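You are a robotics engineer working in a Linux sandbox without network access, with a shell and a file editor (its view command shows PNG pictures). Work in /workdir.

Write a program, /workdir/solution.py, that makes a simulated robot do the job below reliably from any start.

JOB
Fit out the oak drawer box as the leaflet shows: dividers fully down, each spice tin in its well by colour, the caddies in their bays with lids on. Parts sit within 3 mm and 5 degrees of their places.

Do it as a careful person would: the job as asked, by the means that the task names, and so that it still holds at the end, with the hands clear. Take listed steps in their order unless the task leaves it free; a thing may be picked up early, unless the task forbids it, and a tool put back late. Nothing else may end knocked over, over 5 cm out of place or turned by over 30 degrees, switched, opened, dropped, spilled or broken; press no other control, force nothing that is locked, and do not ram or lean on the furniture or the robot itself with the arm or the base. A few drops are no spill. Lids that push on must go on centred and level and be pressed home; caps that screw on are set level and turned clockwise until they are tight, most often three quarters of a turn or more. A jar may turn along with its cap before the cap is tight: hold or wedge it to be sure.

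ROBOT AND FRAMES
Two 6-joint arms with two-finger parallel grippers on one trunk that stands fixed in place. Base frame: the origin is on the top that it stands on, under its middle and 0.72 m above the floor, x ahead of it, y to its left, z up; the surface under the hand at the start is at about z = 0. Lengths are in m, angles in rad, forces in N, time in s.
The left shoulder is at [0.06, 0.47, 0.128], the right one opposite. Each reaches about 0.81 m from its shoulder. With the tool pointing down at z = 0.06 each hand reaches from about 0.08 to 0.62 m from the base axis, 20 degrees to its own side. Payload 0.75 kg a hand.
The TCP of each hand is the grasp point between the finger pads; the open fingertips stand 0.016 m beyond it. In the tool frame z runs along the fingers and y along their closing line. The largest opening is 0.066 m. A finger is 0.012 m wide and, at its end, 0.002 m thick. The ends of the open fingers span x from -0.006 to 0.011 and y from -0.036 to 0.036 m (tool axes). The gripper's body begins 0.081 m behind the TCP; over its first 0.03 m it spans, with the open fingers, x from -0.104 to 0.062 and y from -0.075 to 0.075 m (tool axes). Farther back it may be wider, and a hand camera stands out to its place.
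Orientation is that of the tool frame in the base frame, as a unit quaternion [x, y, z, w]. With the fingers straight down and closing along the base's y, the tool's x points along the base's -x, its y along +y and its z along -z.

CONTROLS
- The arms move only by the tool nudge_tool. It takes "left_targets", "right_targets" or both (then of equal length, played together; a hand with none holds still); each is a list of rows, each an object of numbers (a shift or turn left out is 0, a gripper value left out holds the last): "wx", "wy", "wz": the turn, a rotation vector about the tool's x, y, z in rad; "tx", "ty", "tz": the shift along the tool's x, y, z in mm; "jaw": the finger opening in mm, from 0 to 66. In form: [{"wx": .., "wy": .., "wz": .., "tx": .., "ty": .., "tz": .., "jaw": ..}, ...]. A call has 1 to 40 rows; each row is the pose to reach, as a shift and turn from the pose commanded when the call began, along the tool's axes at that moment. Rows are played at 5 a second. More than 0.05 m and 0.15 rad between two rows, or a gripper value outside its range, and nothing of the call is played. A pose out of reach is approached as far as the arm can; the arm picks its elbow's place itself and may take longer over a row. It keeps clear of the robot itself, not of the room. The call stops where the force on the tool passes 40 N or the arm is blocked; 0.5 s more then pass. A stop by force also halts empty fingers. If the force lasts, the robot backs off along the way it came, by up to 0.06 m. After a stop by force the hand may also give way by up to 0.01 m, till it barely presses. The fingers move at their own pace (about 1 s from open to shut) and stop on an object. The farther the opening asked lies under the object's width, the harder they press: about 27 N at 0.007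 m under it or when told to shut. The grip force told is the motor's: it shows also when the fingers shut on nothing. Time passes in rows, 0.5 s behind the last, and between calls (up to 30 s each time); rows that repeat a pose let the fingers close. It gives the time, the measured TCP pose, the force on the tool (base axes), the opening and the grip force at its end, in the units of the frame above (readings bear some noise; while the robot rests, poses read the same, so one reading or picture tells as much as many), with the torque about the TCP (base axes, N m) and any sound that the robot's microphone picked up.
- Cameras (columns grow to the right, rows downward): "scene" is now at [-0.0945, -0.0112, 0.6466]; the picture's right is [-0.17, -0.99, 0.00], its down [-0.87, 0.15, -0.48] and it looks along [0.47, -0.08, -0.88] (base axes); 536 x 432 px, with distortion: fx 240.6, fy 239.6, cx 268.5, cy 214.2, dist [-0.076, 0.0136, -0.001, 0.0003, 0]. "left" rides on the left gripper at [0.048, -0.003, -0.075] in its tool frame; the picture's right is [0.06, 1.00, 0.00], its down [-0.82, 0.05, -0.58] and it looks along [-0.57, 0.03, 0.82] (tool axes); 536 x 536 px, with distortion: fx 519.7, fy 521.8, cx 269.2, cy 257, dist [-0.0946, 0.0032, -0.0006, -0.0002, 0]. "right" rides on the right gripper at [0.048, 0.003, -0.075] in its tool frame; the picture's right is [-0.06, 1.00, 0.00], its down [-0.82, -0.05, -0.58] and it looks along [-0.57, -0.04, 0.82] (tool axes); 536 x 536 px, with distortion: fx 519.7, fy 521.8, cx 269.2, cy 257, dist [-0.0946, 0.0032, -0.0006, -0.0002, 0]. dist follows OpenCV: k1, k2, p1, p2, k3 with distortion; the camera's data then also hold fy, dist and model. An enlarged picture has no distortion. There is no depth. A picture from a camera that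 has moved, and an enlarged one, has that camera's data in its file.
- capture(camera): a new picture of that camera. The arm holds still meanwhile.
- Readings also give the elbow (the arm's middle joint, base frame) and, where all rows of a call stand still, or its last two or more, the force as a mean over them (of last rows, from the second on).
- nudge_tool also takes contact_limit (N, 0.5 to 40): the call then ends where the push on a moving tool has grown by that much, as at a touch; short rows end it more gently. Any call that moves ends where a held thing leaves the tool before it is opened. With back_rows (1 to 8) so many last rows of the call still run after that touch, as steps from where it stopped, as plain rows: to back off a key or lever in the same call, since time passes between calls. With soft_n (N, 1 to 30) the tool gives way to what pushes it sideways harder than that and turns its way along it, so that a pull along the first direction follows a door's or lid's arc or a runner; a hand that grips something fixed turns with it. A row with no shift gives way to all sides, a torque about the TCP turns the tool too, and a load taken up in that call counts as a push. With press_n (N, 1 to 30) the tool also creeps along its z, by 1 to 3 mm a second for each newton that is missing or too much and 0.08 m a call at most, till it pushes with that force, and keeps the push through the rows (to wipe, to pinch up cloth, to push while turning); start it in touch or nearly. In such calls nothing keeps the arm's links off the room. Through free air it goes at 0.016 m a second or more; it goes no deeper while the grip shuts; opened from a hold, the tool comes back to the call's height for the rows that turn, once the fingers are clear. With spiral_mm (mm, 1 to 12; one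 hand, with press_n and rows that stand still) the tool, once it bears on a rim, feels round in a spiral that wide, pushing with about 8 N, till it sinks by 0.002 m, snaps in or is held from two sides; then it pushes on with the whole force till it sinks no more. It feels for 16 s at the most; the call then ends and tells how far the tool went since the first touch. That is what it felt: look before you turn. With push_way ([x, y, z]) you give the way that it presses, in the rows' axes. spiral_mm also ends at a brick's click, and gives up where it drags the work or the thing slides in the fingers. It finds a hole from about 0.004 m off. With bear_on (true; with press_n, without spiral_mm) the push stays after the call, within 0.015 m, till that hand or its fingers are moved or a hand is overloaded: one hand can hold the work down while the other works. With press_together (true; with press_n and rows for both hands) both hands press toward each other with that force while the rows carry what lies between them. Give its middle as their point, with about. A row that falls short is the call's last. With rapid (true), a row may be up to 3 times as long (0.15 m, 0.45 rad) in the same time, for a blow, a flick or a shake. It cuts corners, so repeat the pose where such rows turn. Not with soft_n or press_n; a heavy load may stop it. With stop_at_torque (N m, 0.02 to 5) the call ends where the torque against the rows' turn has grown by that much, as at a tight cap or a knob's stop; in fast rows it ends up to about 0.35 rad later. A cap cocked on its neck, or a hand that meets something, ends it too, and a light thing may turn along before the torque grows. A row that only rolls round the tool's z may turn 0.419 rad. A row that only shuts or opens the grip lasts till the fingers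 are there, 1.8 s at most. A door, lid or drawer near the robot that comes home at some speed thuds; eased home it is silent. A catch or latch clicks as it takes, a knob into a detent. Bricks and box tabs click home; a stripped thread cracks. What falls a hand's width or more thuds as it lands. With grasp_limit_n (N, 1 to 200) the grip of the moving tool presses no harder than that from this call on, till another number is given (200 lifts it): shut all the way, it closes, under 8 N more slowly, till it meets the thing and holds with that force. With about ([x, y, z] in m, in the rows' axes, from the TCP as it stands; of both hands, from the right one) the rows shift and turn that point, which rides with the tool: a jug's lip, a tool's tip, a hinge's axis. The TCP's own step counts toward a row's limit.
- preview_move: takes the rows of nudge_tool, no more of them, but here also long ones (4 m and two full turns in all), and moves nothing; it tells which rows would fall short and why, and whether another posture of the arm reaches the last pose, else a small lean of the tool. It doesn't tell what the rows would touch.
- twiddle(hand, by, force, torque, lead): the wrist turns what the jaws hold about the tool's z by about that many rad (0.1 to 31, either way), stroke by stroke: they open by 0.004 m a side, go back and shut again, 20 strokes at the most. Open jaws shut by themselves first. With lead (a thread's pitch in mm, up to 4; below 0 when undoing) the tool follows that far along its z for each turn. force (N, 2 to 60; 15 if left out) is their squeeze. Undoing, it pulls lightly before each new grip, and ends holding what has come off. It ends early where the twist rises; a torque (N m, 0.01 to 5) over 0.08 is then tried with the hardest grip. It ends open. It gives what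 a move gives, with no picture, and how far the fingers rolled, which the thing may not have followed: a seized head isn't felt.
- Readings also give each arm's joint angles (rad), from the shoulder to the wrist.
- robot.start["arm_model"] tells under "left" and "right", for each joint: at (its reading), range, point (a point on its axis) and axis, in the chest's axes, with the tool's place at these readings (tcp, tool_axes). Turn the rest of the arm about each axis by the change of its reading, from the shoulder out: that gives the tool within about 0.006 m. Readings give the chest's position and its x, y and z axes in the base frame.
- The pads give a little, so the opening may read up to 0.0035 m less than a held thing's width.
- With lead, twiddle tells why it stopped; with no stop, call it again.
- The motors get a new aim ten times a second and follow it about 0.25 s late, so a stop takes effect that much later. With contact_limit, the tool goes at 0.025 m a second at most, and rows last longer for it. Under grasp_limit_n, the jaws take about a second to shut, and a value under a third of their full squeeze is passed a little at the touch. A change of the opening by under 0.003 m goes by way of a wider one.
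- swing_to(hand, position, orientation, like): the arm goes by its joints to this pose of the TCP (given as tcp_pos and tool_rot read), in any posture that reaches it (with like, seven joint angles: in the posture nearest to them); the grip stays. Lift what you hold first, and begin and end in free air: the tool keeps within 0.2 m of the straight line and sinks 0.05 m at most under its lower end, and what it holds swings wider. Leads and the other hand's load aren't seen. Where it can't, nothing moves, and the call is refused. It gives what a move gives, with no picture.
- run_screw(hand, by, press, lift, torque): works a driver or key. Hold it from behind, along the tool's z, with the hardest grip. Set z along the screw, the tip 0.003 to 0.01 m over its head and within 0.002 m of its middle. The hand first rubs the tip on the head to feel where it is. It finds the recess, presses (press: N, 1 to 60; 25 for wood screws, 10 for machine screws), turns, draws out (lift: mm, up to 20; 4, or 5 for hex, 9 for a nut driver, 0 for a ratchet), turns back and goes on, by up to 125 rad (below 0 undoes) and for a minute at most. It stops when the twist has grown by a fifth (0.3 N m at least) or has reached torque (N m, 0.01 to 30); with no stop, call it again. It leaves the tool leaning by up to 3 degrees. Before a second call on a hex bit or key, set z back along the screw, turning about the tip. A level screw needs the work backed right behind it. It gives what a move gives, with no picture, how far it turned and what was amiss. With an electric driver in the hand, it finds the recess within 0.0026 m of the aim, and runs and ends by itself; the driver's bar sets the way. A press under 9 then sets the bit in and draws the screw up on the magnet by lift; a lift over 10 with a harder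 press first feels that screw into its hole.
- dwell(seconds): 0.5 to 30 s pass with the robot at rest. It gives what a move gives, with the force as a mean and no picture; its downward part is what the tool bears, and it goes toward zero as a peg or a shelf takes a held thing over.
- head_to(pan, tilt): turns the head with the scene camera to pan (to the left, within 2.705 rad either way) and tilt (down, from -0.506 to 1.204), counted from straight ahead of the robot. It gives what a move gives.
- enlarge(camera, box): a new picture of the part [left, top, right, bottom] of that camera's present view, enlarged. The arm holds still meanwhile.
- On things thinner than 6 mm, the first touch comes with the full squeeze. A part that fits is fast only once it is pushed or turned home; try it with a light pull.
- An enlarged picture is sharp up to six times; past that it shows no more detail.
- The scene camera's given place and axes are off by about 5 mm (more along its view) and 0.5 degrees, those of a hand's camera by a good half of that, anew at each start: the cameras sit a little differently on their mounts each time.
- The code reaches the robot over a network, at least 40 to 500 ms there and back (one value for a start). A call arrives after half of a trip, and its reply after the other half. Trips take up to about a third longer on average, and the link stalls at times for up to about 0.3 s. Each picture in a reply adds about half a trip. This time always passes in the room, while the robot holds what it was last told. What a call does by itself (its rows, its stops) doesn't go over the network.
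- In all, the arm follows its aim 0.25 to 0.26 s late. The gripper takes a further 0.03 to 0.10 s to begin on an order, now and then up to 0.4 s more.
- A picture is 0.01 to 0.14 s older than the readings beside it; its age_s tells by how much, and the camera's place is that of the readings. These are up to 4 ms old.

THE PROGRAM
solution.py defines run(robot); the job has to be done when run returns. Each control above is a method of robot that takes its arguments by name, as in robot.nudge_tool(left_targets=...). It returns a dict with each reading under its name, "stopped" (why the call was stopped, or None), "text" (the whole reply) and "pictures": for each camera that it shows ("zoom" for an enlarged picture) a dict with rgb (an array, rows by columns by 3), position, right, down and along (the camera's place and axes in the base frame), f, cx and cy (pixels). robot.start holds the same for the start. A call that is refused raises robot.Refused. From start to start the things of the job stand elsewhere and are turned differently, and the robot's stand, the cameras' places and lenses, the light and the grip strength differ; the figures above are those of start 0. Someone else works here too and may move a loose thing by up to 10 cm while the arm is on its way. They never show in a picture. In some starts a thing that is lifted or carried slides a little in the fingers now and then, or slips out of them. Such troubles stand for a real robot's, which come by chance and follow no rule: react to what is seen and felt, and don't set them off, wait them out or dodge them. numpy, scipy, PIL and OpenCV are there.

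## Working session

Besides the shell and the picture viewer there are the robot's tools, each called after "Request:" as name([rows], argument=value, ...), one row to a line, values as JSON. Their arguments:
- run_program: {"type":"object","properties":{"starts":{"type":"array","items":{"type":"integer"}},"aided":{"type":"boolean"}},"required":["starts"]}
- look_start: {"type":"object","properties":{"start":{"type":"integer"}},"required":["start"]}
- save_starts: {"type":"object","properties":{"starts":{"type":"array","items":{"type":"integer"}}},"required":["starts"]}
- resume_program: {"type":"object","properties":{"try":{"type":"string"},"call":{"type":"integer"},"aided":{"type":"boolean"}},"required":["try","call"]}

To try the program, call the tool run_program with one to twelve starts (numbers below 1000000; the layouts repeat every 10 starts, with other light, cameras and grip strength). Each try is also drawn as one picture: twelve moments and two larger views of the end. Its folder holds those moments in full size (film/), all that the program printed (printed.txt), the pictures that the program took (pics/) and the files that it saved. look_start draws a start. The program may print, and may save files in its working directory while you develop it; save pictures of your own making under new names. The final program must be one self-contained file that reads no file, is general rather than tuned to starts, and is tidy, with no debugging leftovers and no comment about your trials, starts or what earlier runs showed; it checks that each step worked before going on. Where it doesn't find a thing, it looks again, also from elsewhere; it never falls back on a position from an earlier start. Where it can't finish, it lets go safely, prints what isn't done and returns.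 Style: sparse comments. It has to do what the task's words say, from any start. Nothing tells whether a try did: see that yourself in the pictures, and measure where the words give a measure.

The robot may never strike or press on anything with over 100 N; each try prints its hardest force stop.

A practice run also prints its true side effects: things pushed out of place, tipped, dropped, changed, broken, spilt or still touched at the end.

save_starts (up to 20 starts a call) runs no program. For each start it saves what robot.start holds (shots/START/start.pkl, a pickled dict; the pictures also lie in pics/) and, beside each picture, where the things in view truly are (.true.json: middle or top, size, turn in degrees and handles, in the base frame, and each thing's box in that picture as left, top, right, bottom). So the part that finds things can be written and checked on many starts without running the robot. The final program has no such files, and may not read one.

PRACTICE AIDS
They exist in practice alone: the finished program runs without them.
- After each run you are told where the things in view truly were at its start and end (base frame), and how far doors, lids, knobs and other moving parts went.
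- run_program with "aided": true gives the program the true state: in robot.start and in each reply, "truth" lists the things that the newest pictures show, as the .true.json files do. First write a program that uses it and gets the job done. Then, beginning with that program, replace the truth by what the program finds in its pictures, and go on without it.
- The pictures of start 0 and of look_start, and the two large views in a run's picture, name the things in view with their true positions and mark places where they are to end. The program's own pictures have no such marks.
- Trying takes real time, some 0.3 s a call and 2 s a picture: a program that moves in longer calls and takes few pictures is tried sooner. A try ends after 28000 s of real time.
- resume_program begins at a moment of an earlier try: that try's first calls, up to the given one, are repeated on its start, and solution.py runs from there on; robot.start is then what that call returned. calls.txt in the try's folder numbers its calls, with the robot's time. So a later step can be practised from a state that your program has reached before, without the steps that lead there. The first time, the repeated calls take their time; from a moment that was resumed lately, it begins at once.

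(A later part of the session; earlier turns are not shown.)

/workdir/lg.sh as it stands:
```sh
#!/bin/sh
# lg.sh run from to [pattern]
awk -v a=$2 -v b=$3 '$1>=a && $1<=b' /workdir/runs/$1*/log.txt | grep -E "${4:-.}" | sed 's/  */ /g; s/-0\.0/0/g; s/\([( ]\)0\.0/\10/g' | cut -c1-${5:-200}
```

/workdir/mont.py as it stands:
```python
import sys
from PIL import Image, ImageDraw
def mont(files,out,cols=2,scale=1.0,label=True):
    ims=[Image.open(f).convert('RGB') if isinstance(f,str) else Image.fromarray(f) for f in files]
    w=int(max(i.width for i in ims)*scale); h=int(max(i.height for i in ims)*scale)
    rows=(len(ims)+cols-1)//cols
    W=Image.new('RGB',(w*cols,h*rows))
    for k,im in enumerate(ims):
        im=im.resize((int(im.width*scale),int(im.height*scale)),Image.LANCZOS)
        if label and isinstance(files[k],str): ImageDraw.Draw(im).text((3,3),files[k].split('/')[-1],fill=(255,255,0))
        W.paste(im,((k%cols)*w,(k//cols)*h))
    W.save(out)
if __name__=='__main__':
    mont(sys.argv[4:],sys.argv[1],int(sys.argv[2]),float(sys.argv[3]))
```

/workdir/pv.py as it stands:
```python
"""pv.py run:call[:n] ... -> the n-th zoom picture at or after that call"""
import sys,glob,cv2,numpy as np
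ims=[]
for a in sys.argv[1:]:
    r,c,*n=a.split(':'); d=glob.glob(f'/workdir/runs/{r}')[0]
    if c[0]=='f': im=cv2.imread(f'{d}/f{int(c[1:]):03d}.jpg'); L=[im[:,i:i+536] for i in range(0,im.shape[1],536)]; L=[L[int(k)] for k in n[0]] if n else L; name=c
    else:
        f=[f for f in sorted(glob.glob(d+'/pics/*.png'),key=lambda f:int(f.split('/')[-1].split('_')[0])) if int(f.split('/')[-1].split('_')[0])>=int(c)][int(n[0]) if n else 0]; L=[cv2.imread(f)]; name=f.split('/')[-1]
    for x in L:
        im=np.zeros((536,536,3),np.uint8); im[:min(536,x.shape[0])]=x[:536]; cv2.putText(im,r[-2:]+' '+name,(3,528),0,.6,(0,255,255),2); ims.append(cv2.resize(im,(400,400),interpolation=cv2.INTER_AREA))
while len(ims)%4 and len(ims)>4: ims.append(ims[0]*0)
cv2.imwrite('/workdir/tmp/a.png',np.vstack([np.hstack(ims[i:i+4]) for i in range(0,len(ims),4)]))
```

```bash
cd /workdir && ./lg.sh 024_start84 300 480 'PLAN|TROUBLE|REFRESH|SEARCH|STOPPED' 220 | head -70; cat pre.py
```

```text
 307 TROUBLE black tin Dropped('let go for practice') ['(239 470 270)', '(190 -377 157)']
 322 SEARCH black tin 2 q0.40
 322 SEARCH black tin 2 q0.23
 322 SEARCH black tin 2 q0.22
 322 SEARCH black tin 2 q0.27
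 322 SEARCH black tin 2 q0.31
 322 SEARCH black tin 2 q0.19
 322 SEARCH black tin 2 q0.18
 322 SEARCH black tin 2 q0.21
 322 SEARCH black tin 2 q0.36
 322 SEARCH black tin 2 q0.40
 322 SEARCH black tin 2 q0.26
 324 SEARCH black tin 2 q0.19
 326 SEARCH black tin 2 q0.15
 329 REFRESH (187.3 -348.3 20.0)(-99.0 43.9 99.0) missing [] 
 329 PLAN black tin R(5,0,25|-45) STOP(86 105 20) cost 16.5 4.7s real 1385 robot 573
 349 PLAN black tin L(5,-0,35|45) STOP(140 40 0) cost 5.0 3.4s real 1437 robot 653
 354 TROUBLE black tin Lost('it is not where it was') ['(-13 162 100)', '(241 -471 269)']
 367 SEARCH black tin 2 q0.35
 367 SEARCH black tin 2 q0.35
 367 SEARCH black tin 2 q0.35
 367 SEARCH black tin 2 q0.35
 367 SEARCH black tin 2 q0.34
 370 SEARCH black tin 2 q0.15
 372 SEARCH black tin 2 q0.22
 374 SEARCH black tin 2 q0.16
 374 REFRESH False missing ['black tin'] UNEXPLAINED black pepper tin(68 119 20)(-4 43)287
 442 PLAN black tin L(0,0,38|-0) STOP(200 40 0) cost 3.5 7.4s real 1643 robot 792
 447 TROUBLE black tin Lost('it is not where it was') ['(366 505 112)', '(240 -471 270)']
 459 SEARCH black tin 2 q0.21
 459 SEARCH black tin 2 q0.18
 462 SEARCH black tin 2 q0.15
 465 SEARCH black tin 2 q0.21
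 467 SEARCH black tin 2 q0.15
 467 SEARCH black tin 2 q0.15
 467 REFRESH False missing ['black tin'] UNEXPLAINED black pepper tin(68 119 20)(-4 43)287
import glob as _g
for _f in sorted(_g.glob('/workdir/src/*.py'))+['/workdir/dev.py']: exec(compile(open(_f).read(),_f,'exec'))
def kind_of(n): return {'oak drawer box':'box','dark grooved divider':'dark','twin slot divider':'twin','cross divider':'cross','dark spice rack':'rack','oak caddy':'caddy','caddy lid':'lid'}.get(n,'tin')
def tpose(t):
    k=kind_of(t['name']); T=shift(*t['centre'][:2],t['foot_top_z'][0])@rz(t['yaw']*DEG)
    return T@shift(0,-.0245) if k=='box' else T@rz(-math.pi/2) if k=='twin' else T
class FakeRobot: start=pickle.load(open('/workdir/shots/0/start.pkl','rb'))
def unpic(d,N={}):
    p=Picture(dict(rgb=cv2.imdecode(d['png'],1),position=d['cam'][:3,3],right=d['cam'][:3,0],down=d['cam'][:3,1],along=d['cam'][:3,2],f=d['focal'][0],fy=d['focal'][1],cx=d['centre'][0]+.5,cy=d['centre'][1]+.5,dist=d['dist']),N.get(d.get('carrier'))); p.tint=d.get('tint',p.tint); return p
def replay(run,n):
    st,views,spreads,effort,truth=pickle.load(open(glob.glob(f'/workdir/runs/{run}/f{n:03d}.pkl')[0],'rb'))
    w=World(FakeRobot()); N={x.name:x for x in w.arms+[w.box,w.stand]+w.parts}; w.N=N; w.tint=st['tint']; w.truth=truth
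    w.head=Picture(FakeRobot.start['pictures']['scene']); w.head.cam=st['head']
    for k,(p,l,d,h,s,o) in st['things'].items(): t=N[k]; t.parent=N.get(p); t.local=l; t.done=d; t.host=N.get(h); t.seat=s; t.origin=o
    for k,d in st['arms'].items(): N[k].__dict__.update(d)
    return w,[unpic(v,N) for v in views],{N[k]:s for k,s in spreads.items()},effort
from PIL import Image
def loadpic(f):
    d=json.load(open(f[:-4]+'.json')); d['rgb']=np.array(Image.open(f).convert('RGB')); return d
class SceneRobot(FakeRobot):
    """serves scene zooms by re-projecting the first pictures of a run"""
    def __init__(s,run,upto=12):
        fs=sorted(glob.glob(f'/workdir/runs/{run}/pics/0[0-3]*.png')); s.scene=loadpic([f for f in fs if 'scene' in f][1])
        stop=min([i for i,f in enumerate(fs) if i>2 and ('left' in f or 'right' in f)]+[99])
        s.z=[d for d in map(loadpic,[f for f in fs[:stop] if 'zoom' in f]) if np.allclose(d['position'],s.scene['position'],atol=.002)]
    def head_to(s,**k): pass
    def capture(s,camera): return dict(pictures=dict(scene=s.scene))
    def enlarge(s,camera,box):
        W=Picture(s.scene); k=536/(box[2]-box[0]); c=W.rays([((box[0]+box[2])/2,(box[1]+box[3])/2)])[0]
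        d=dict(s.scene); d.pop('dist',0); d.pop('fy',0); d['f']=f=W.focal[0]*k; d['cx']=268-c[0]*f; d['cy']=216-c[1]*f
        u,v=np.meshgrid(np.arange(536)+.5,np.arange(432)+.5); R=np.dstack([(u-d['cx'])/f,(v-d['cy'])/f,1+0*u]); im=np.zeros((432,536,3),np.uint8)
        for z in [s.scene]+sorted(s.z,key=lambda z:-abs(math.log(z['f']/f))):
            P=Picture(z); uv=P.project(R@(P.cam[:3,:3].T@W.cam[:3,:3]).T); m=P.inside(uv,0)
            if z is s.scene or m.mean()>.6: im[m]=sample(P.rgb,uv)[m]
        d['rgb']=im; return dict(pictures=dict(zoom=d))
def layout_truth(s):
    out=[]
    for f in glob.glob(f'/workdir/shots/{s%10}/pics/*true.json')+glob.glob(f'/workdir/shots/{s%10+10}/pics/*true.json'):
        for t in json.load(open(f))['things']:
            if all(np.linalg.norm(np.subtract(t['centre'],o['centre']))>.005 for o in out): out.append(t)
    return out
def survey_runs():
    d={}
    for r in sorted(glob.glob('/workdir/runs/*')):
        r=r.split('/')[-1]
        if int(r[:3])>=7 and not 10<=int(r[:3])<=15: d[int(r.split('start')[1])]=r
    return d
def load_drop(run,k):
    d=pickle.load(open(f'/workdir/runs/{run}/d{k}.pkl','rb')); st=d['state']
    w=World(FakeRobot()); N={x.name:x for x in w.arms+[w.box,w.stand]+w.parts}; w.N=N; w.tint=st['tint']
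    w.head=Picture(FakeRobot.start['pictures']['scene']); w.head.cam=st['head']; w.head_fix=d['fix']
    for k,(p,l,dn,h,s,o) in st['things'].items(): t=N[k]; t.parent=N.get(p); t.local=l; t.done=dn; t.host=N.get(h); t.seat=s; t.origin=o
    for k,x in st['arms'].items(): N[k].__dict__.update(x)
    for k in('maps','views','close'): d[k]=[unpic(v,N) for v in d[k]]
    return w,N[d['name']],d
class DropRobot(FakeRobot):
    """serves zooms by re-projecting the stored pictures of a drop"""
    def __init__(s,w,d): s.w=w; s.d=d
    def wide(s,maps):
        w=s.w; o=dict(FakeRobot.start['pictures']['scene']); cam=inv(w.head_fix)@w.head.cam
        o.update(position=cam[:3,3],right=cam[:3,0],down=cam[:3,1],along=cam[:3,2]); im=np.full((432,536,3),100,np.uint8)
        R=w.head.rays(np.dstack(np.meshgrid(np.arange(536),np.arange(432)))).reshape(432,536,3)
        for P in maps[::-1]:
            uv=P.project(R); m=P.inside(uv,0); im[m]=np.clip(sample(cv2.GaussianBlur(P.rgb,(0,0),.8),uv)[m]*(100/np.median(P.rgb.reshape(-1,3),0)),0,255)
        o['rgb']=im; return o
    def capture(s,camera): return dict(pictures=dict(scene=s.wide(s.d['maps'])))
    def enlarge(s,camera,box):
        w,d=s.w,s.d
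        if camera=='scene': W=w.head; src=[p for p in d['maps']+d['views']+d['close'] if not p.carrier]; cam=inv(w.head_fix)@src[0].cam
        else: a=w.N[camera]; W=a.wide; src=[p for p in d['views'] if p.carrier is a]; cam=forward(camera,a.q)@HAND_CAMERA[camera]
        k=536/(box[2]-box[0]); c=W.rays([((box[0]+box[2])/2,(box[1]+box[3])/2)])[0]; f=W.focal[0]*k; h=W.height
        o=dict(position=cam[:3,3],right=cam[:3,0],down=cam[:3,1],along=cam[:3,2],f=f,cx=268-c[0]*f,cy=h/2-c[1]*f)
        u,v=np.meshgrid(np.arange(536)+.5,np.arange(h)+.5); R=np.dstack([(u-o['cx'])/f,(v-o['cy'])/f,1+0*u]); im=np.zeros((h,536,3),np.uint8)
        for i,P in enumerate(sorted(src,key=lambda z:z.focal[0])):
            uv=P.project(R); m=P.inside(uv,0)|(i==0); im[m]=sample(P.rgb,uv)[m]
        o['rgb']=im; return dict(pictures=dict(zoom=o))
```

```bash
cd /workdir && ./lg.sh 024_start84 329 356 . 200 | head -40; python pv.py 024_start84:333 024_start84:341 024_start84:342 024_start84:352 024_start84:353 024_start84:354 024_start84:360 024_start84:366
```

```text
 329 fit 81 black(0.1 0 -0.1)(-0.2 -0.1 -0.1)[64:64 50:94 94:81 q54] left(-0.5 0.3 0.3)(0 0 0.1) right(0 0.7 0.3)(-0.1 0 -0.1) yello(-0.1 0 0)(0 0 0)[67:82 86:62 19:95 q57] green(0.2 -0.2 -0.1)(0 0 0)
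 329 fit 82 black(0.1 0 0.2)(-0.2 -0.2 0.1)[64:64 49:94 94:79 q53] left(-0.5 0.2 0.2)(0 0 0) right(0.1 0.7 0.2)(-0.1 0 0) yello(0 -0.1 0)(0 0 0)[67:82 85:66 19:100 q54] green(0.2 -0.1 -0.1)(0 0 0)[63:
 329 REFRESH (187.3 -348.3 20.0)(-99.0 43.9 99.0) missing [] 
 329 PLAN black tin R(5,0,25|-45) STOP(86 105 20) cost 16.5 4.7s real 1385 robot 573
 332 r MOVE 15 err (-0.4 -0.9 -0.5)(0 0 0.1) q (-3 1 1 -2 0 -4) F (-1 -0 0) w65.9
 334 fit 83 black(-0.9 1.6 -1.7)(0.5 0.4 0.6)[66:82 63:70 q53] right(0 1.2 0)(0 0 -0.1) yello(-0.3 0.2 0.1)(0 0 0)[51:65 67:87 q60] green(0 0 0)(0 0 0)[0:0 56:88 q57] red t(0 0 0)(0 0 0)[0:0 0:0 q0] 0
 334 fit 84 black(-0.1 0.1 -0.5)(0.2 0.2 0.4)[67:79 64:64 q50] right(0 1.2 0.1)(0 0 -0.1) yello(-0.2 0.2 0.1)(0 0 0)[50:62 67:87 q59] green(0 0 0)(0 0 0)[0:0 56:86 q57] red t(0 0 0)(0 0 0)[0:0 0:0 q0]
 334 fit 85 black(0.5 -0.7 -0.5)(0 0 0.1)[66:73 63:60 q45] right(0 1.4 0.6)(-0.2 0 -0.2) yello(-0.2 0.1 -0.1)(0 0 0)[53:58 67:87 q56] green(0 0 0)(0 0 0)[0:0 56:86 q57] red t(0 0 0)(0 0 0)[0:0 0:0 q0]
 335 r move 4 err (-1.6 0.8 -0.2)(0.1 0 0.2) q (4 -2 5 2 -2 -4) F (-1 1 0) w62.1
 336 r move 6 err (1.1 -0.8 0.7)(0 -0.1 0) q (-4 -2 -3 -4 3 1) F (2 -0 0) w62.1
 337 r grip 28.0 -> 38.2 33N
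 340 r MOVE 45 err (0.6 -0.8 -0.1)(-0.2 -0.1 -0.1) q (-1 -2 3 -2 0 2) F (-0 -3 -1) w38.2
 343 fit 86 right(-0.7 -0.9 -0.8)(-0.1 0 0.1) left(-0.1 0 0)(0 0 0) black(0.1 -0.6 0.1)(-0.6 -0.1 -0.6)[138:43 52:44 0:0 q32] box(0 0)(0)[0:0 0:0 39:100 q92] rack(0 0 0)(0 0 0)[0:0 0:0 0:0 q0] 0.4s
 343 fit 87 right(0.4 1.2 0.5)(0 0 0) left(0 0 0)(0 0 0) black(-5.0 -0.3 7.0)(0.2 -0.8 0.2)[122:91 54:46 0:0 q55] box(0.1 -0.4)(-0.2)[0:0 0:0 39:100 q92] rack(0 0 0)(0 0 0)[0:0 0:0 0:0 q0] 0.4s
 343 MEAS off(-340.8 177.1 34.2)(-33.5 -82.9 -10.8) est-true(-9.4 6.6 2.6)
 344 r move 7 err (0.7 0.8 4.5)(0.3 0.2 0) q (-2 -5 -4 3 5 2) F (-0 -2 1) w38.2
 346 r grip 45.0 -> 45.1 0N
 348 r move 54 err (0.7 -0.7 -0.7)(-0.2 0 -0.2) q (0 1 1 -3 -4 3) F (1 1 -0) w45.1
 349 r grip 66.0 -> 65.9 0N
 349 PLAN black tin L(5,-0,35|45) STOP(140 40 0) cost 5.0 3.4s real 1437 robot 653
 352 l MOVE 36 err (-0.6 -0.3 -0.1)(0 0 0) q (-1 2 -2 0 -0 -1) F (-2 -1 -1) w65.4
 354 fit 88 black(-0.2 -3.6 -1.5)(0.9 1.5 -0.2)[64:69 69:32 q34] left(0.2 0 1.6)(-0.2 0 -0.2) caddy(0 0 0)(0 0 0)[0:0 0:0 q0] caddy(0 0 0)(0 0 0)[0:0 0:0 q0] yello(0 0 0)(0 0 0)[0:0 0:0 q0] 0.7s
 354 fit 89 black(0 -3.5 0.3)(0.8 1.5 -0.2)[65:72 69:32 q34] left(0.2 0 1.6)(-0.2 0 -0.2) caddy(0 0 0)(0 0 0)[0:0 0:0 q0] caddy(0 0 0)(0 0 0)[0:0 0:0 q0] yello(0 0 0)(0 0 0)[0:0 0:0 q0] 0.7s
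 354 fit 90 black(0.8 -0.3 0.4)(0 0 0.4)[65:58 69:36 q29] left(0.1 0.2 0.9)(-0.3 0 -0.2) caddy(0 0 0)(0 0 0)[0:0 0:0 q0] caddy(0 0 0)(0 0 0)[0:0 0:0 q0] yello(0 0 0)(0 0 0)[0:0 0:0 q0] 0.3s
 354 TROUBLE black tin Lost('it is not where it was') ['(-13 162 100)', '(241 -471 269)']
 355 l move 37 err (0.5 -0.9 -1.3)(0.1 0 -0.3) q (-8 1 4 2 -5 0) F (-1 -0 -1) w65.4
```

View /workdir/tmp/a.png

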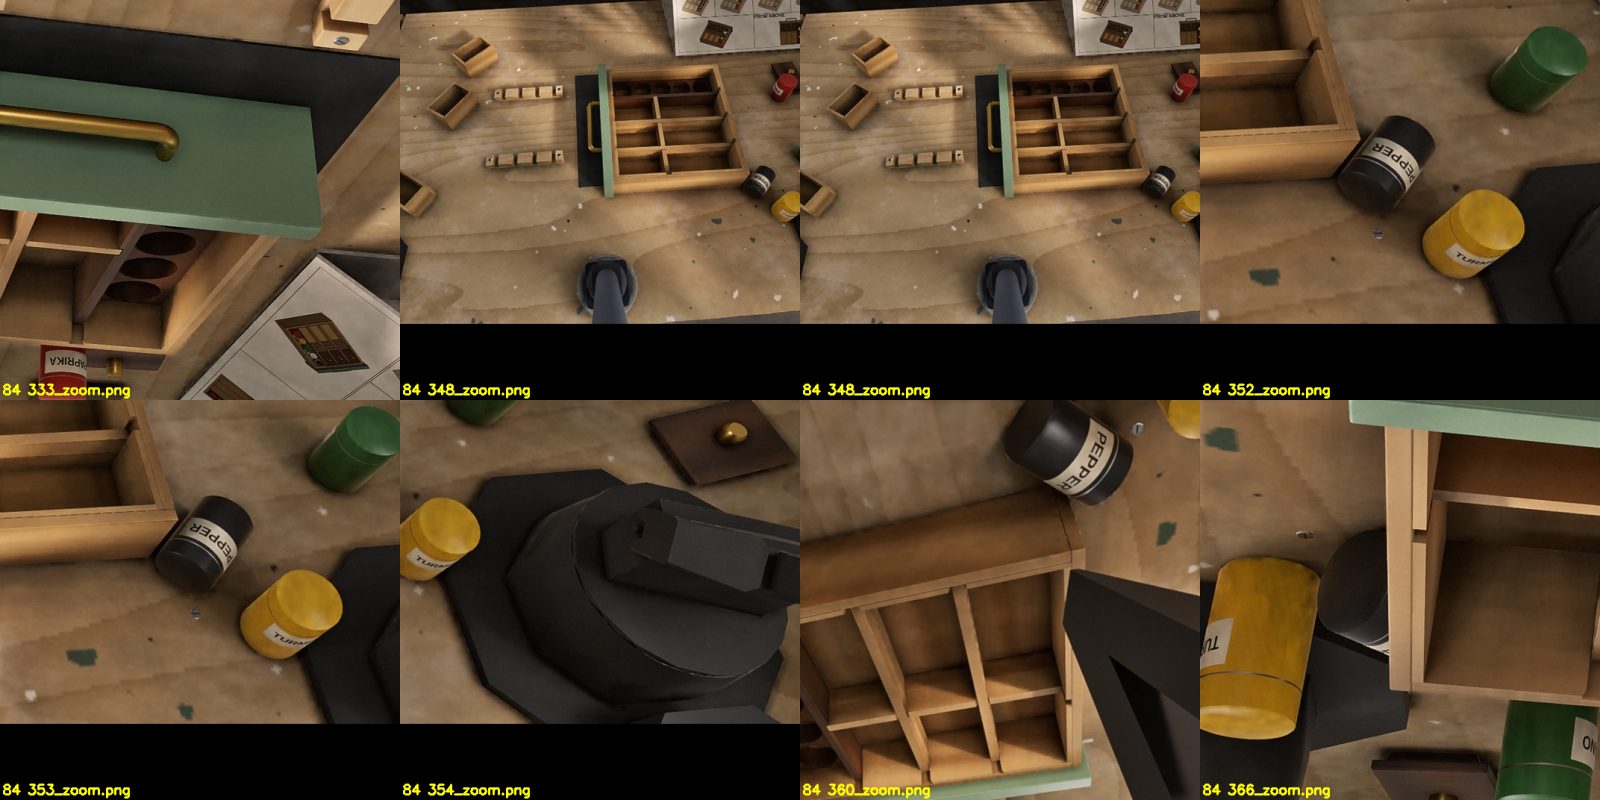

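```bash
cd /workdir && ./lg.sh 024_start84 355 376 . 120 | head -40; python pv.py 024_start84:f87:01 024_start84:f88 024_start84:f92:0 024_start84:f93:0 024_start84:f94:0 024_start84:f95:0
```

```text
 355 l move 37 err (0.5 -0.9 -1.3)(0.1 0 -0.3) q (-8 1 4 2 -5 0) F (-1 -0 -1) w65.4
 359 fit 91 box(0 0.4)(0.2)[528:98 q70] 0.2s
 360 fit 92 black(0.8 0 0)(0 0 0)[63:38 q19] 0s
 361 fit 93 black(3.1 1.7 0)(0 0 0)[64:50 q20] 0.1s
 362 fit 94 NONE
 363 fit 95 NONE
 367 fit 96 left(0 0 0)(0 0 0) right(0.8 0 0.7)(-0.1 0 0.1) caddy(0.3 0.9 0.4)(0 0 0.3)[0:0 0:0 46:93 q75] caddy(0 0 0)(
 367 SEARCH black tin 2 q0.35
 367 fit 97 black(0 0 0)(0 -0.1 0)[61:74 16:94 0:0 q54] 0s
 367 SEARCH black tin 2 q0.35
 367 fit 98 black(0 0 0)(0 -0.1 0)[61:74 16:94 0:0 q54] 0s
 367 SEARCH black tin 2 q0.35
 367 fit 99 black(0 0 0)(0 -0.1 0)[61:74 16:94 0:0 q54] 0s
 367 SEARCH black tin 2 q0.35
 367 fit 100 black(0 0 0)(0 -0.1 0)[61:74 16:94 0:0 q54] 0.1s
 367 SEARCH black tin 2 q0.34
 367 fit 101 black(0 0 0)(0 0 0)[60:78 19:42 0:0 q50] 0s
 370 fit 102 left(-0.3 -0.3 0.2)(0 0 0.1) right(-0.3 0.1 -1.0)(0.1 0.1 -0.1) yello(0.2 -0.3 -0.1)(0 0 0)[66:83 82:73 16:
 370 SEARCH black tin 2 q0.15
 370 fit 103 black(-0.2 -0.1 0)(0 0 -0.3)[63:25 44:50 71:21 q12] 0.1s
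 372 fit 104 left(0 0 0)(0 0 0) yello(0 0 0)(0 0 0)[0:0 38:87 q72] green(0 0 0)(0 0 0)[0:0 0:0 q0] lid 3(0 0 0)(0 0 0)[0
 372 SEARCH black tin 2 q0.22
 372 fit 105 black(-0.1 0 0)(0 0.1 -0.2)[73:34 74:36 q22] 0.1s
 374 fit 106 left(0 0 0)(0 0 0) yello(-0.1 0 0)(0 0 0)[20:100 42:83 q78] green(0 0 0)(0 0 0)[0:0 0:0 q0] lid 3(0 0 0)(0 
 374 SEARCH black tin 2 q0.16
 374 fit 107 black(0.1 0.1 0.1)(0.1 -0.1 0)[71:38 78:9 q13] 0.1s
 374 REFRESH False missing ['black tin'] UNEXPLAINED black pepper tin(68 119 20)(-4 43)287
 376 l MOVE 23 err (0.6 0.8 -0.7)(0.2 0 -0.1) q (2 0 2 1 2 5) F (0 2 -2) w65.4[ WARN:0@0.056] global loadsave.cpp:275 findDecoder imread_('/workdir/runs/024_start84/f094.jpg'): can't open/read file: check file path/integrity
Traceback (most recent call last):
  File "/workdir/pv.py", line 6, in <module>
    if c[0]=='f': im=cv2.imread(f'{d}/f{int(c[1:]):03d}.jpg'); L=[im[:,i:i+536] for i in range(0,im.shape[1],536)]; L=[L[int(k)] for k in n[0]] if n else L; name=c
                                                                                                 ^^^^^^^^
AttributeError: 'NoneType' object has no attribute 'shape'
```

View /workdir/tmp/a.png

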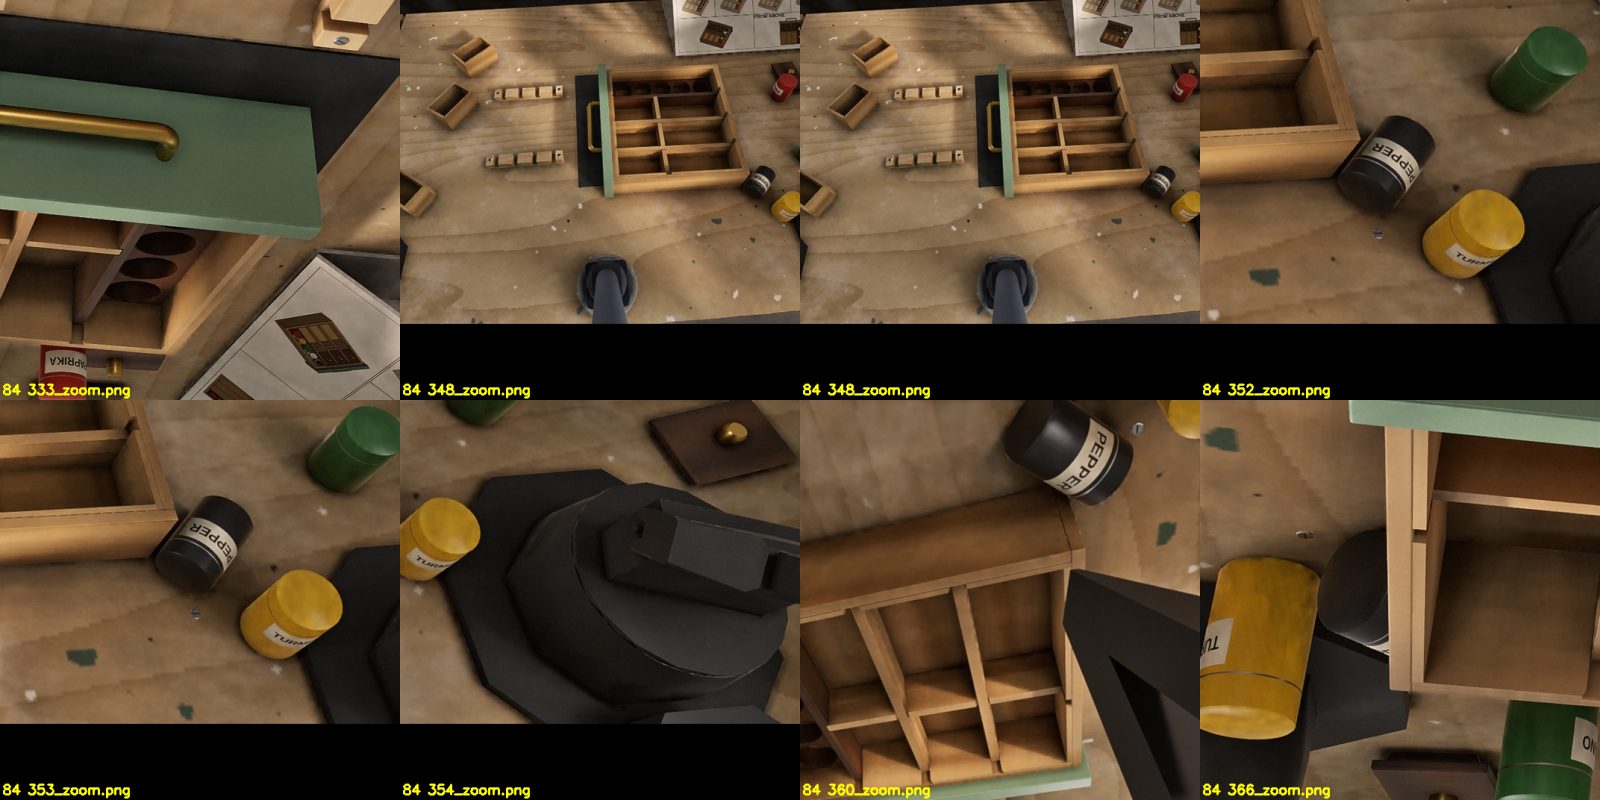

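```bash
cd /workdir && python pv.py 024_start84:f87:01 024_start84:f88 024_start84:f97:01 024_start84:f92:0 024_start84:f93:0
```

```text
(no output)
```

View /workdir/tmp/a.png

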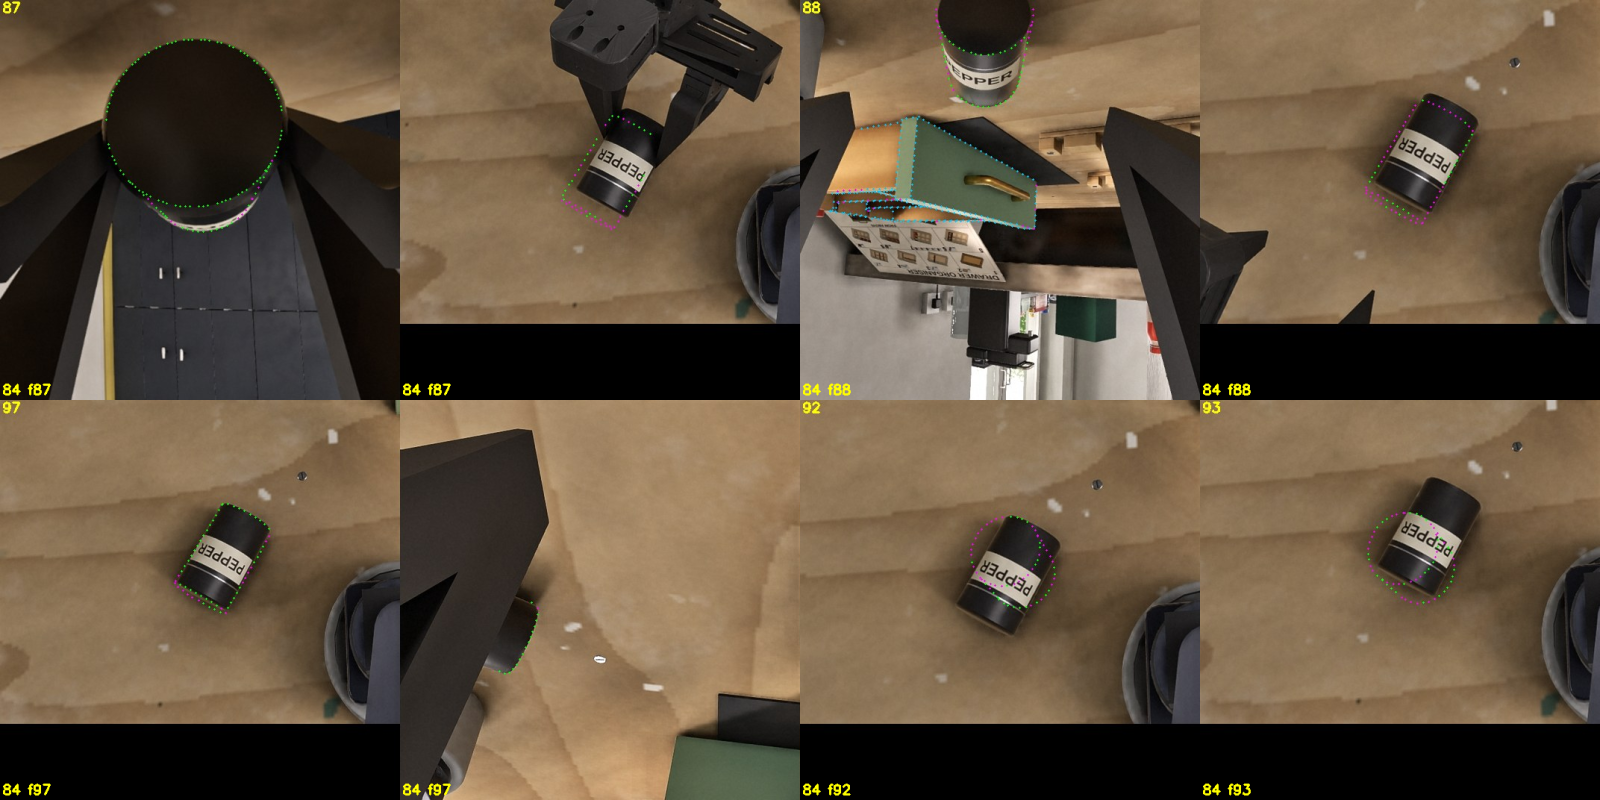

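```bash
cd /workdir && for x in "80 219 245" "81 306 330" "82 824 850"; do set -- $x; echo == $1; ./lg.sh 024_start$1 $2 $3 'fit|TROUBLE|REFRESH' 105 | head -24; done; ls runs/024_start80/ | grep -v '^f[0-9]' ; cat tmp/t30.py; cat drops.py
```

```text
== 80
 219 TROUBLE rack Dropped('let go for practice') ['(240 471 270)', '(336 -230 129)']
 224 fit 44 box(0 0.1)(0)[632:90 q62] 0.2s
 225 fit 45 rack(-0.5 -1.9 0)(0 0 1.9)[146:33 q18] 0.2s
 226 fit 46 rack(3.2 0.2 0.1)(0 0 -1.3)[122:44 q23] 0.1s
 227 fit 47 rack(-4.5 2.6 -0.2)(0 0 0.5)[261:31 q13] 0.1s
 228 fit 48 rack(-2.6 -3.2 0)(0 0 -1.0)[234:32 q12] 0.2s
 229 fit 49 rack(3.2 -1.7 0.1)(0 0 -3.5)[220:31 q14] 0.1s
 230 fit 50 rack(-0.9 -0.2 0)(0 0 0)[251:30 q19] 0.1s
 231 fit 51 rack(0.2 -1.8 0)(0 0 -0.2)[223:27 q11] 0s
 232 fit 52 rack(-2.5 -1.4 0)(0 0 3.2)[256:25 q10] 0s
 233 fit 53 rack(0.1 0.8 0)(0 0 0.3)[97:33 q16] 0.1s
 234 fit 54 rack(2.6 1.6 0)(0 0 6.1)[244:27 q15] 0.1s
 238 fit 55 left(0.1 0.2 0)(0 0 0) right(0 0.3 -0.2)(0 0 0) green(0 -0.4 -0.3)(0 0 0)[44:89 27:93 19:47 q
 238 fit 56 rack(-0.2 0 0)(-0.1 0.1 0)[224:38 216:37 245:27 q17] 0.2s
 238 fit 57 rack(0.1 0.2 -0.1)(0.1 0 -0.2)[273:34 280:37 222:44 q19] 0.2s
 238 fit 58 rack(0.3 0 0.1)(0 -0.1 -0.1)[262:35 225:35 222:45 q19] 0.2s
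 241 fit 59 left(0 0.1 0.1)(0 0 0) right(0 0.2 -0.1)(0 0 0) green(0.1 -0.3 -0.3)(0 0 0)[47:94 32:91 23:83
 241 fit 60 rack(-0.1 0 0)(0.1 -0.1 0)[282:28 0:0 293:33 q13] 0.2s
 244 fit 61 left(0.1 -0.1 0.1)(0 0 0) right(0 0 0.3)(0 0 0) green(0.1 -0.3 -0.2)(0 0 0)[41:85 27:85 24:92
 244 fit 62 rack(-0.1 0 0)(0.1 0 0.1)[273:36 234:28 197:37 q19] 0.1s
 244 fit 63 rack(0 0.1 0)(0.2 0 0)[258:31 236:31 241:32 q13] 0.1s
 244 REFRESH False missing ['rack'] UNEXPLAINED dark spice rack(332 -221 61)(11 112)44
== 81
 306 TROUBLE green tin Dropped('let go for practice') ['(240 471 269)', '(231 -212 142)']
 311 fit 58 box(0 0)(0)[631:94 q70] 0.7s
 312 fit 59 green(-0.5 0.7 0)(0 0 0)[48:65 q34] 0s
 313 fit 60 green(-2.3 -0.7 -0.1)(0 0 0)[51:39 q23] 0s
 314 fit 61 green(2.4 -2.1 0)(0 0 0)[60:37 q19] 0.1s
 315 fit 62 green(0.1 -0.1 0)(0 0 0)[13:0 q0] 0s
 319 fit 63 left(-0.1 -0.1 -0.2)(0 0 0) right(0.4 -0.5 -0.1)(0 0 0) yello(0.8 -0.3 0.1)(0 0 0)[0:0 43:58 
 319 fit 64 green(0 0.1 0)(0 -0.1 0.1)[65:51 54:33 46:24 q17] 0s
 319 fit 65 green(0.1 -0.1 -0.1)(-0.1 -0.1 0)[56:52 75:24 66:30 q13] 0s
 319 fit 66 green(-0.8 1.6 -0.1)(1.6 1.0 0)[54:37 75:24 70:26 q12] 0s
 319 fit 67 green(-0.4 1.6 0)(1.1 0.4 0)[51:33 70:36 66:30 q14] 0s
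 319 fit 68 green(0 -0.1 0)(-0.2 0 0.1)[67:31 97:24 80:25 q12] 0.1s
 319 fit 69 green(-0.1 0.3 0.2)(0.1 0.6 0)[65:40 61:33 38:32 q16] 0.1s
 319 fit 70 green(0 0 0.1)(0 0 0)[57:39 80:21 84:27 q15] 0.1s
 319 fit 71 green(-0.3 -0.2 0.1)(0 0.4 0.5)[62:44 44:32 41:59 q18] 0.1s
 321 fit 72 left(0.3 -0.4 1.2)(0.1 0 0) lid 2(-0.1 0 0.3)(0 0 -0.1)[89:90 107:87 q57] red t(0 -0.1 -0.2)(
 321 fit 73 green(0 -0.2 -0.1)(0.3 0 0)[54:26 69:33 q9] 0s
 321 REFRESH False missing ['green tin'] UNEXPLAINED green oregano tin(185 -210 46)(6 86)59
 324 fit 74 green(1.9 -0.1 0.1)(0 0 0)[6:33 q31] 0s
 324 fit 75 green(0.4 -0.3 0)(0 0 0)[6:50 q27] 0s
 324 fit 76 green(1.2 -1.7 0)(0 0 0)[48:38 q19] 0.1s
 324 fit 77 green(0.1 0.5 0)(0 0 0)[10:30 q12] 0s
 328 fit 78 green(1.3 0 0)(0 0 0)[15:20 q11] 0s
 329 fit 79 green(0.8 -2.0 0.1)(0 0 0)[51:37 q22] 0s
== 82
 824 TROUBLE lid 2 Dropped('let go for practice') ['(238 469 270)', '(145 -200 138)']
 830 fit 382 box(0.2 -0.1)(0)[460:95 q70] 0.7s
 831 fit 383 lid 2(1.3 0.1 -0.4)(0 0 -0.8)[136:92 q65] 0s
 834 fit 384 right(-1.0 1.4 -1.6)(0 -0.2 -0.1) 0.2s
 834 fit 385 lid 2(-0.3 0.2 0.6)(0.2 0.5 0.1)[149:89 67:90 104:54 q55] left(0 -0.4 0)(0 0 -0.1) right(-0.
 834 REFRESH (141.1 -194.9 0)(0 0 60.3) missing [] UNEXPLAINED oak caddy(349 34 74)(24 123)34
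 839 fit 386 right(-0.8 0.1 0.8)(-0.3 -0.1 -0.1) 0.6s
 839 fit 387 lid 2(-0.2 0 0)(-0.1 0.7 -0.1)[154:90 140:89 q62] right(-0.2 0.4 0.1)(-0.2 -0.1 0) lid 3(0 0
 839 fit 388 lid 2(-0.2 0.1 0)(0 0 -0.1)[154:93 140:86 q60] right(-0.3 0.3 0)(-0.1 -0.1 0) lid 3(0 0 0)(0
 847 fit 389 right(0 -1.0 0.7)(0.1 -0.1 0) left(-0.1 0.3 0)(0 0 0) lid 2(0.3 -0.3 -0.6)(0.1 0.3 0.4)[176:
calls.txt
film
film.png
log.txt
pics
printed.txt
solution.py
import os
exec(open('/workdir/pre.py').read())
import sys,time
from mont import mont
cases=[(f.split('/')[-2],int(f[-5])) for f in sorted(glob.glob('/workdir/runs/021*/d?.pkl'))]
part=int(sys.argv[1]); sel=os.environ.get('SEL')
n=0
for run,k in cases:
    w,t,d=load_drop(run,k); tr=d['truth']
    if sel and f'{run[-2:]}.{k}' not in sel.split(): continue
    if not sel and (t.kind=='lid' or t.kind=='tin' and k!=7 or t.kind=='caddy' and tr[0]['foot_top_z'][1]<.055): continue
    n+=1
    if n%2!=part: continue
    w.robot=R=DropRobot(w,d)
    w.before=Picture(R.wide(load_drop(run,k-1)[2]['maps'] if k>1 else [Picture(loadpic(f)) for f in sorted(glob.glob(f'/workdir/runs/{run}/pics/*zoom.png'))[:3]]))
    have=[p.carrier for p in d['views']]
    for a in w.arms: a.robot=R
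    ov=w.views; w.views=lambda area:[v for v in ov(area) if v.carrier in have]
    w.parts=[x for x in w.parts if x.local is not None or x is t]
    for g in('tins','caddies','lids'): setattr(w,g,[x for x in getattr(w,g) if x in w.parts])
    t.put(d['last']); t0=time.time(); q=[]
    ob=w.best_pose; w.best_pose=lambda *a:q.append(ob(*a)) or q[-1]
    w.refresh(t)
    s=f"{run[-2:]}.{k} {t.name[:7]:7} true {tr and np.round(np.array(tr[0]['foot_top_z'])*1e3)} q{np.rint(100*np.array(q))} "
    if t.local is not None:
        C=corners(t.shape,t.at()); b=[x for x in layout_truth(int(run[-2:])) if 'box' in x['name']][0]; c=apply(tpose(b)@inv(w.box.at()),C.mean(0))
        s+=f"err {tr and np.round((c-tr[0]['centre'])*1e3)} z {C[:,2].min()*1e3:.0f} {C[:,2].max()*1e3:.0f} up {np.round(t.at()[:3,2],1)} y.{(t.at()*d['last'])[:3,1].sum():.1f} ways {np.round([v-t.ways[0][1] for _,v in t.ways[1:]])}"
    print(s,'%.0fs'%(time.time()-t0),flush=True)


# ======================= development: let parts go to collect pictures of fallen parts
def _collect(job):
    w=job.world; rng=np.random.default_rng(int(w.head.rgb.sum())%100000); k=0
    first=int(rng.integers(0,2))
    order=[w.dividers[0]]+[w.dividers[i] for i in (1,)]+w.caddies[:2]+[w.tins[i] for i in rng.permutation(5)[:3]]+[w.lids[0]]
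    for thing in order:
        try:
            P=Planner(w,thing); T=thing.at()
            c,arm,g=min(((P.picking(a,g,T)+g.cost+(9 if thing.kind=='caddy' and g.width<.03 else 0),a,g) for a,g in P.holds),key=lambda x:x[0])
            if c>20: continue
            job.pick(arm,thing,g); A=arm.at()
            tilt={'tin':.55,'caddy':.6,'lid':.3}.get(thing.kind,0)
            B=raised(A,.07)
            if tilt: C=B@ry(rng.choice([-1,1])*tilt) if thing.kind=='tin' or rng.random()<.3 else B@rx(rng.choice([-1,1])*tilt)
            else: C=B@shift(y=rng.choice([-1,1])*rng.uniform(.001,.008))
            arm.follow(line(A,B,.012)+line(B,C))
            last=thing.at(); arm.grip(OPEN,3); thing.put(last); job.park(arm)
            thing.local=None
            maps=w.overview(); truth=list(_S['truth'])
            area=corners(thing.shape,raised(last,-last[2,3]),.08)
            views=w.views(area); truth+=list(_S['truth']); job.world.robot.capture(camera='scene'); truth+=list(_S['truth'])
            known=[corners(x.shape,x.at()).mean(0) for x in w.things()]+_S.setdefault('gone',[])
            new=[t for t in truth if 'box' not in t['name'] and min(np.linalg.norm(c-t['centre']) for c in known)>.016 and ({'dark':'dark g','twin':'twin','cross':'cross','caddy':'oak caddy','lid':'lid'}.get(thing.kind,thing.colour)) in t['name']]
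            close=[]
            if new:
                _S['gone'].append(np.array(new[0]['centre']))
                close=[w.zoom(np.array(new[0]['centre'])+np.array([[x,y,z] for x in(-1,1) for y in(-1,1) for z in(-.4,.4)])*(.14 if thing in w.dividers else .06))]
            k+=1
            _pk.dump(dict(state=_state(w),name=thing.name,last=last,maps=[_pic(m.picture) for m in maps],views=[_pic(v) for v in views],close=[_pic(v) for v in close],truth=new[:1],fix=w.head_fix),open(f'd{k}.pkl','wb'))
            LOG('DROP',k,thing.name,_f(T[:3,3],p=0),new and (_f(new[0]['centre'],p=0),_f(new[0]['foot_top_z'],p=0),new[0]['yaw']))
        except Trouble as e:
            LOG('DROP failed',thing.name,e)
            for a in w.arms:
                if w.held(a): a.grip(OPEN,3); w.held(a).put(w.held(a).at())
                job.park(a)
    for t in w.parts: t.done=True
Job.fit_out=_collect
```

```bash
cd /workdir && python pv.py 024_start80:f56 024_start81:f64 024_start82:f382 024_start80:f44; ./lg.sh 024_start82 400 1000 'PLAN|TROUBLE|REFRESH|STAGE|CHECK' 130 | head -70
```

```text
 405 TROUBLE caddy 1 Dropped('let go for practice') ['(370 54 155)', '(241 -469 269)']
 429 REFRESH False missing ['caddy 1'] UNEXPLAINED oak caddy(342 19 78)(24 131)66
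 559 PLAN caddy 2 L(26,0,43|-0) cost 1.1 1.6s real 1886 robot 931
 571 TROUBLE caddy 2 Trouble('it has shifted in the fingers') ['(366 61 175)', '(241 -468 270)']
 600 REFRESH None missing [] UNEXPLAINED oak caddy(350 9 76)(21 130)43
 600 PLAN caddy 2 L(26,8,46|47) STOP(120 200 0) cost 3.6 4.3s real 2121 robot 993
 610 PLAN caddy 2 L(-8,-42,43|-0) cost 1.6 2.8s real 2161 robot 1092
 624 STAGE 54 0,0 ok off(2.1 -3.4 47.2)(-0.2 0.3 0.2) 
 628 STAGE 40 0,0 ok off(-0.8 2.4 34.8)(0.1 -0.4 -0.1) 
 632 STAGE 0 0,0 ok
 639 CHECK caddy 2 True off(1.4 -1.1 0)(0 0 0.1) est-true(0.4 0.9 0)
 639 PLAN caddy 3 L(0,42,43|-0) cost 2.0 1.5s real 2236 robot 1153
 656 TROUBLE caddy 3 Trouble('stopped in row 4 (left hand): the force on the tool passed its limit at 43 N (the readings are from 
 661 REFRESH None missing [] UNEXPLAINED oak caddy(350 -34 75)(28 122)77
 661 PLAN caddy 3 L(2,42,41|9) STOP(80 -100 0) cost 3.7 2.3s real 2316 robot 1208
 673 PLAN caddy 3 R(26,0,43|-0) cost 0.8 3.6s real 2366 robot 1255
 688 TROUBLE caddy 3 Trouble('it has shifted in the fingers') ['(239 470 270)', '(329 -57 171)']
 693 REFRESH None missing [] UNEXPLAINED oak caddy(347 -58 75)(24 127)67
 693 PLAN caddy 3 R(26,19,41|-41) STOP(80 -100 0) cost 2.9 2.9s real 2477 robot 1328
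 703 PLAN caddy 3 R(26,0,43|-0) cost 0.8 5.0s real 2538 robot 1363
 715 TROUBLE caddy 3 Trouble('lost sight of it or of the box') ['(239 470 270)', '(331 -58 164)']
 720 REFRESH None missing [] UNEXPLAINED oak caddy(216 -493 250)(200 300)37 oak caddy(358 -47 74)(23 125)72
 720 PLAN caddy 3 R(26,0,43|-0) cost 0.7 0.1s real 2627 robot 1428
 725 TROUBLE caddy 3 Trouble('lost sight of it or of the box') ['(239 470 270)', '(357 -71 161)']
 730 REFRESH None missing [] UNEXPLAINED oak caddy(215 -496 252)(202 302)38 oak caddy(350 -22 78)(50 106)68
 730 PLAN caddy 3 R(26,0,43|-0) STOP(60 -160 0) cost 2.8 3.1s real 2707 robot 1475
 740 PLAN caddy 3 R(26,0,43|-0) cost 0.7 2.3s real 2752 robot 1520
 744 TROUBLE caddy 3 Lost('it is not where it was') ['(239 470 270)', '(86 -182 112)']
 753 REFRESH (59.9 -229.6 0)(0 0 -0.5) missing [] UNEXPLAINED oak caddy(350 -22 78)(50 106)68
 753 PLAN caddy 3 R(26,0,43|10) cost 1.2 1.9s real 2783 robot 1538
 770 STAGE 54 0,0 ok off(-1.6 -4.5 44.8)(-0.2 -0.3 0.3) 
 774 STAGE 40 0,0 ok off(-0.1 0.9 34.1)(-0.1 0 -0.1) 
 778 STAGE 0 0,0 ok
 785 CHECK caddy 3 True off(-0.1 1.2 0)(0 0 0.5) est-true(0.6 1.1 0)
 785 PLAN lid 1 R(0,0,13|-0) cost 0.4 2.4s real 2919 robot 1638
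 805 STAGE 6 0,0 ok off(-0.5 -1.0 2.4)(0.3 0.6 0.3) 
 806 STAGE 0 0,0 ok
 814 CHECK lid 1 True off(0.3 -0.5 0)(0 0 -0.1) est-true(1.0 0.3 -0.1)
 814 PLAN lid 2 R(0,-1,14|10) STOP(60 -160 0) cost 3.0 2.9s real 3033 robot 1716
 824 TROUBLE lid 2 Dropped('let go for practice') ['(238 469 270)', '(145 -200 138)']
 834 REFRESH (141.1 -194.9 0)(0 0 60.3) missing [] UNEXPLAINED oak caddy(349 34 74)(24 123)34
 834 PLAN lid 2 R(0,0,13|-0) STOP(60 -160 0) cost 2.9 3.9s real 3091 robot 1758
 852 PLAN lid 2 L(3,-0,16|-30) cost 1.1 1.3s real 3139 robot 1813
 862 TROUBLE lid 2 Dropped('stopped in row 25 (left hand): the held thing left the tool') ['(305 37 130)', '(240 -469 269)']
 890 REFRESH False missing ['lid 2'] UNEXPLAINED oak caddy(345 35 74)(22 126)38
 915 PLAN lid 2 R(-1,1,14|-10) STOP(60 -160 0) cost 3.1 2.8s real 3282 robot 1918
 920 TROUBLE lid 2 Lost('it is not where it was') ['(241 470 270)', '(566 -250 113)']
```

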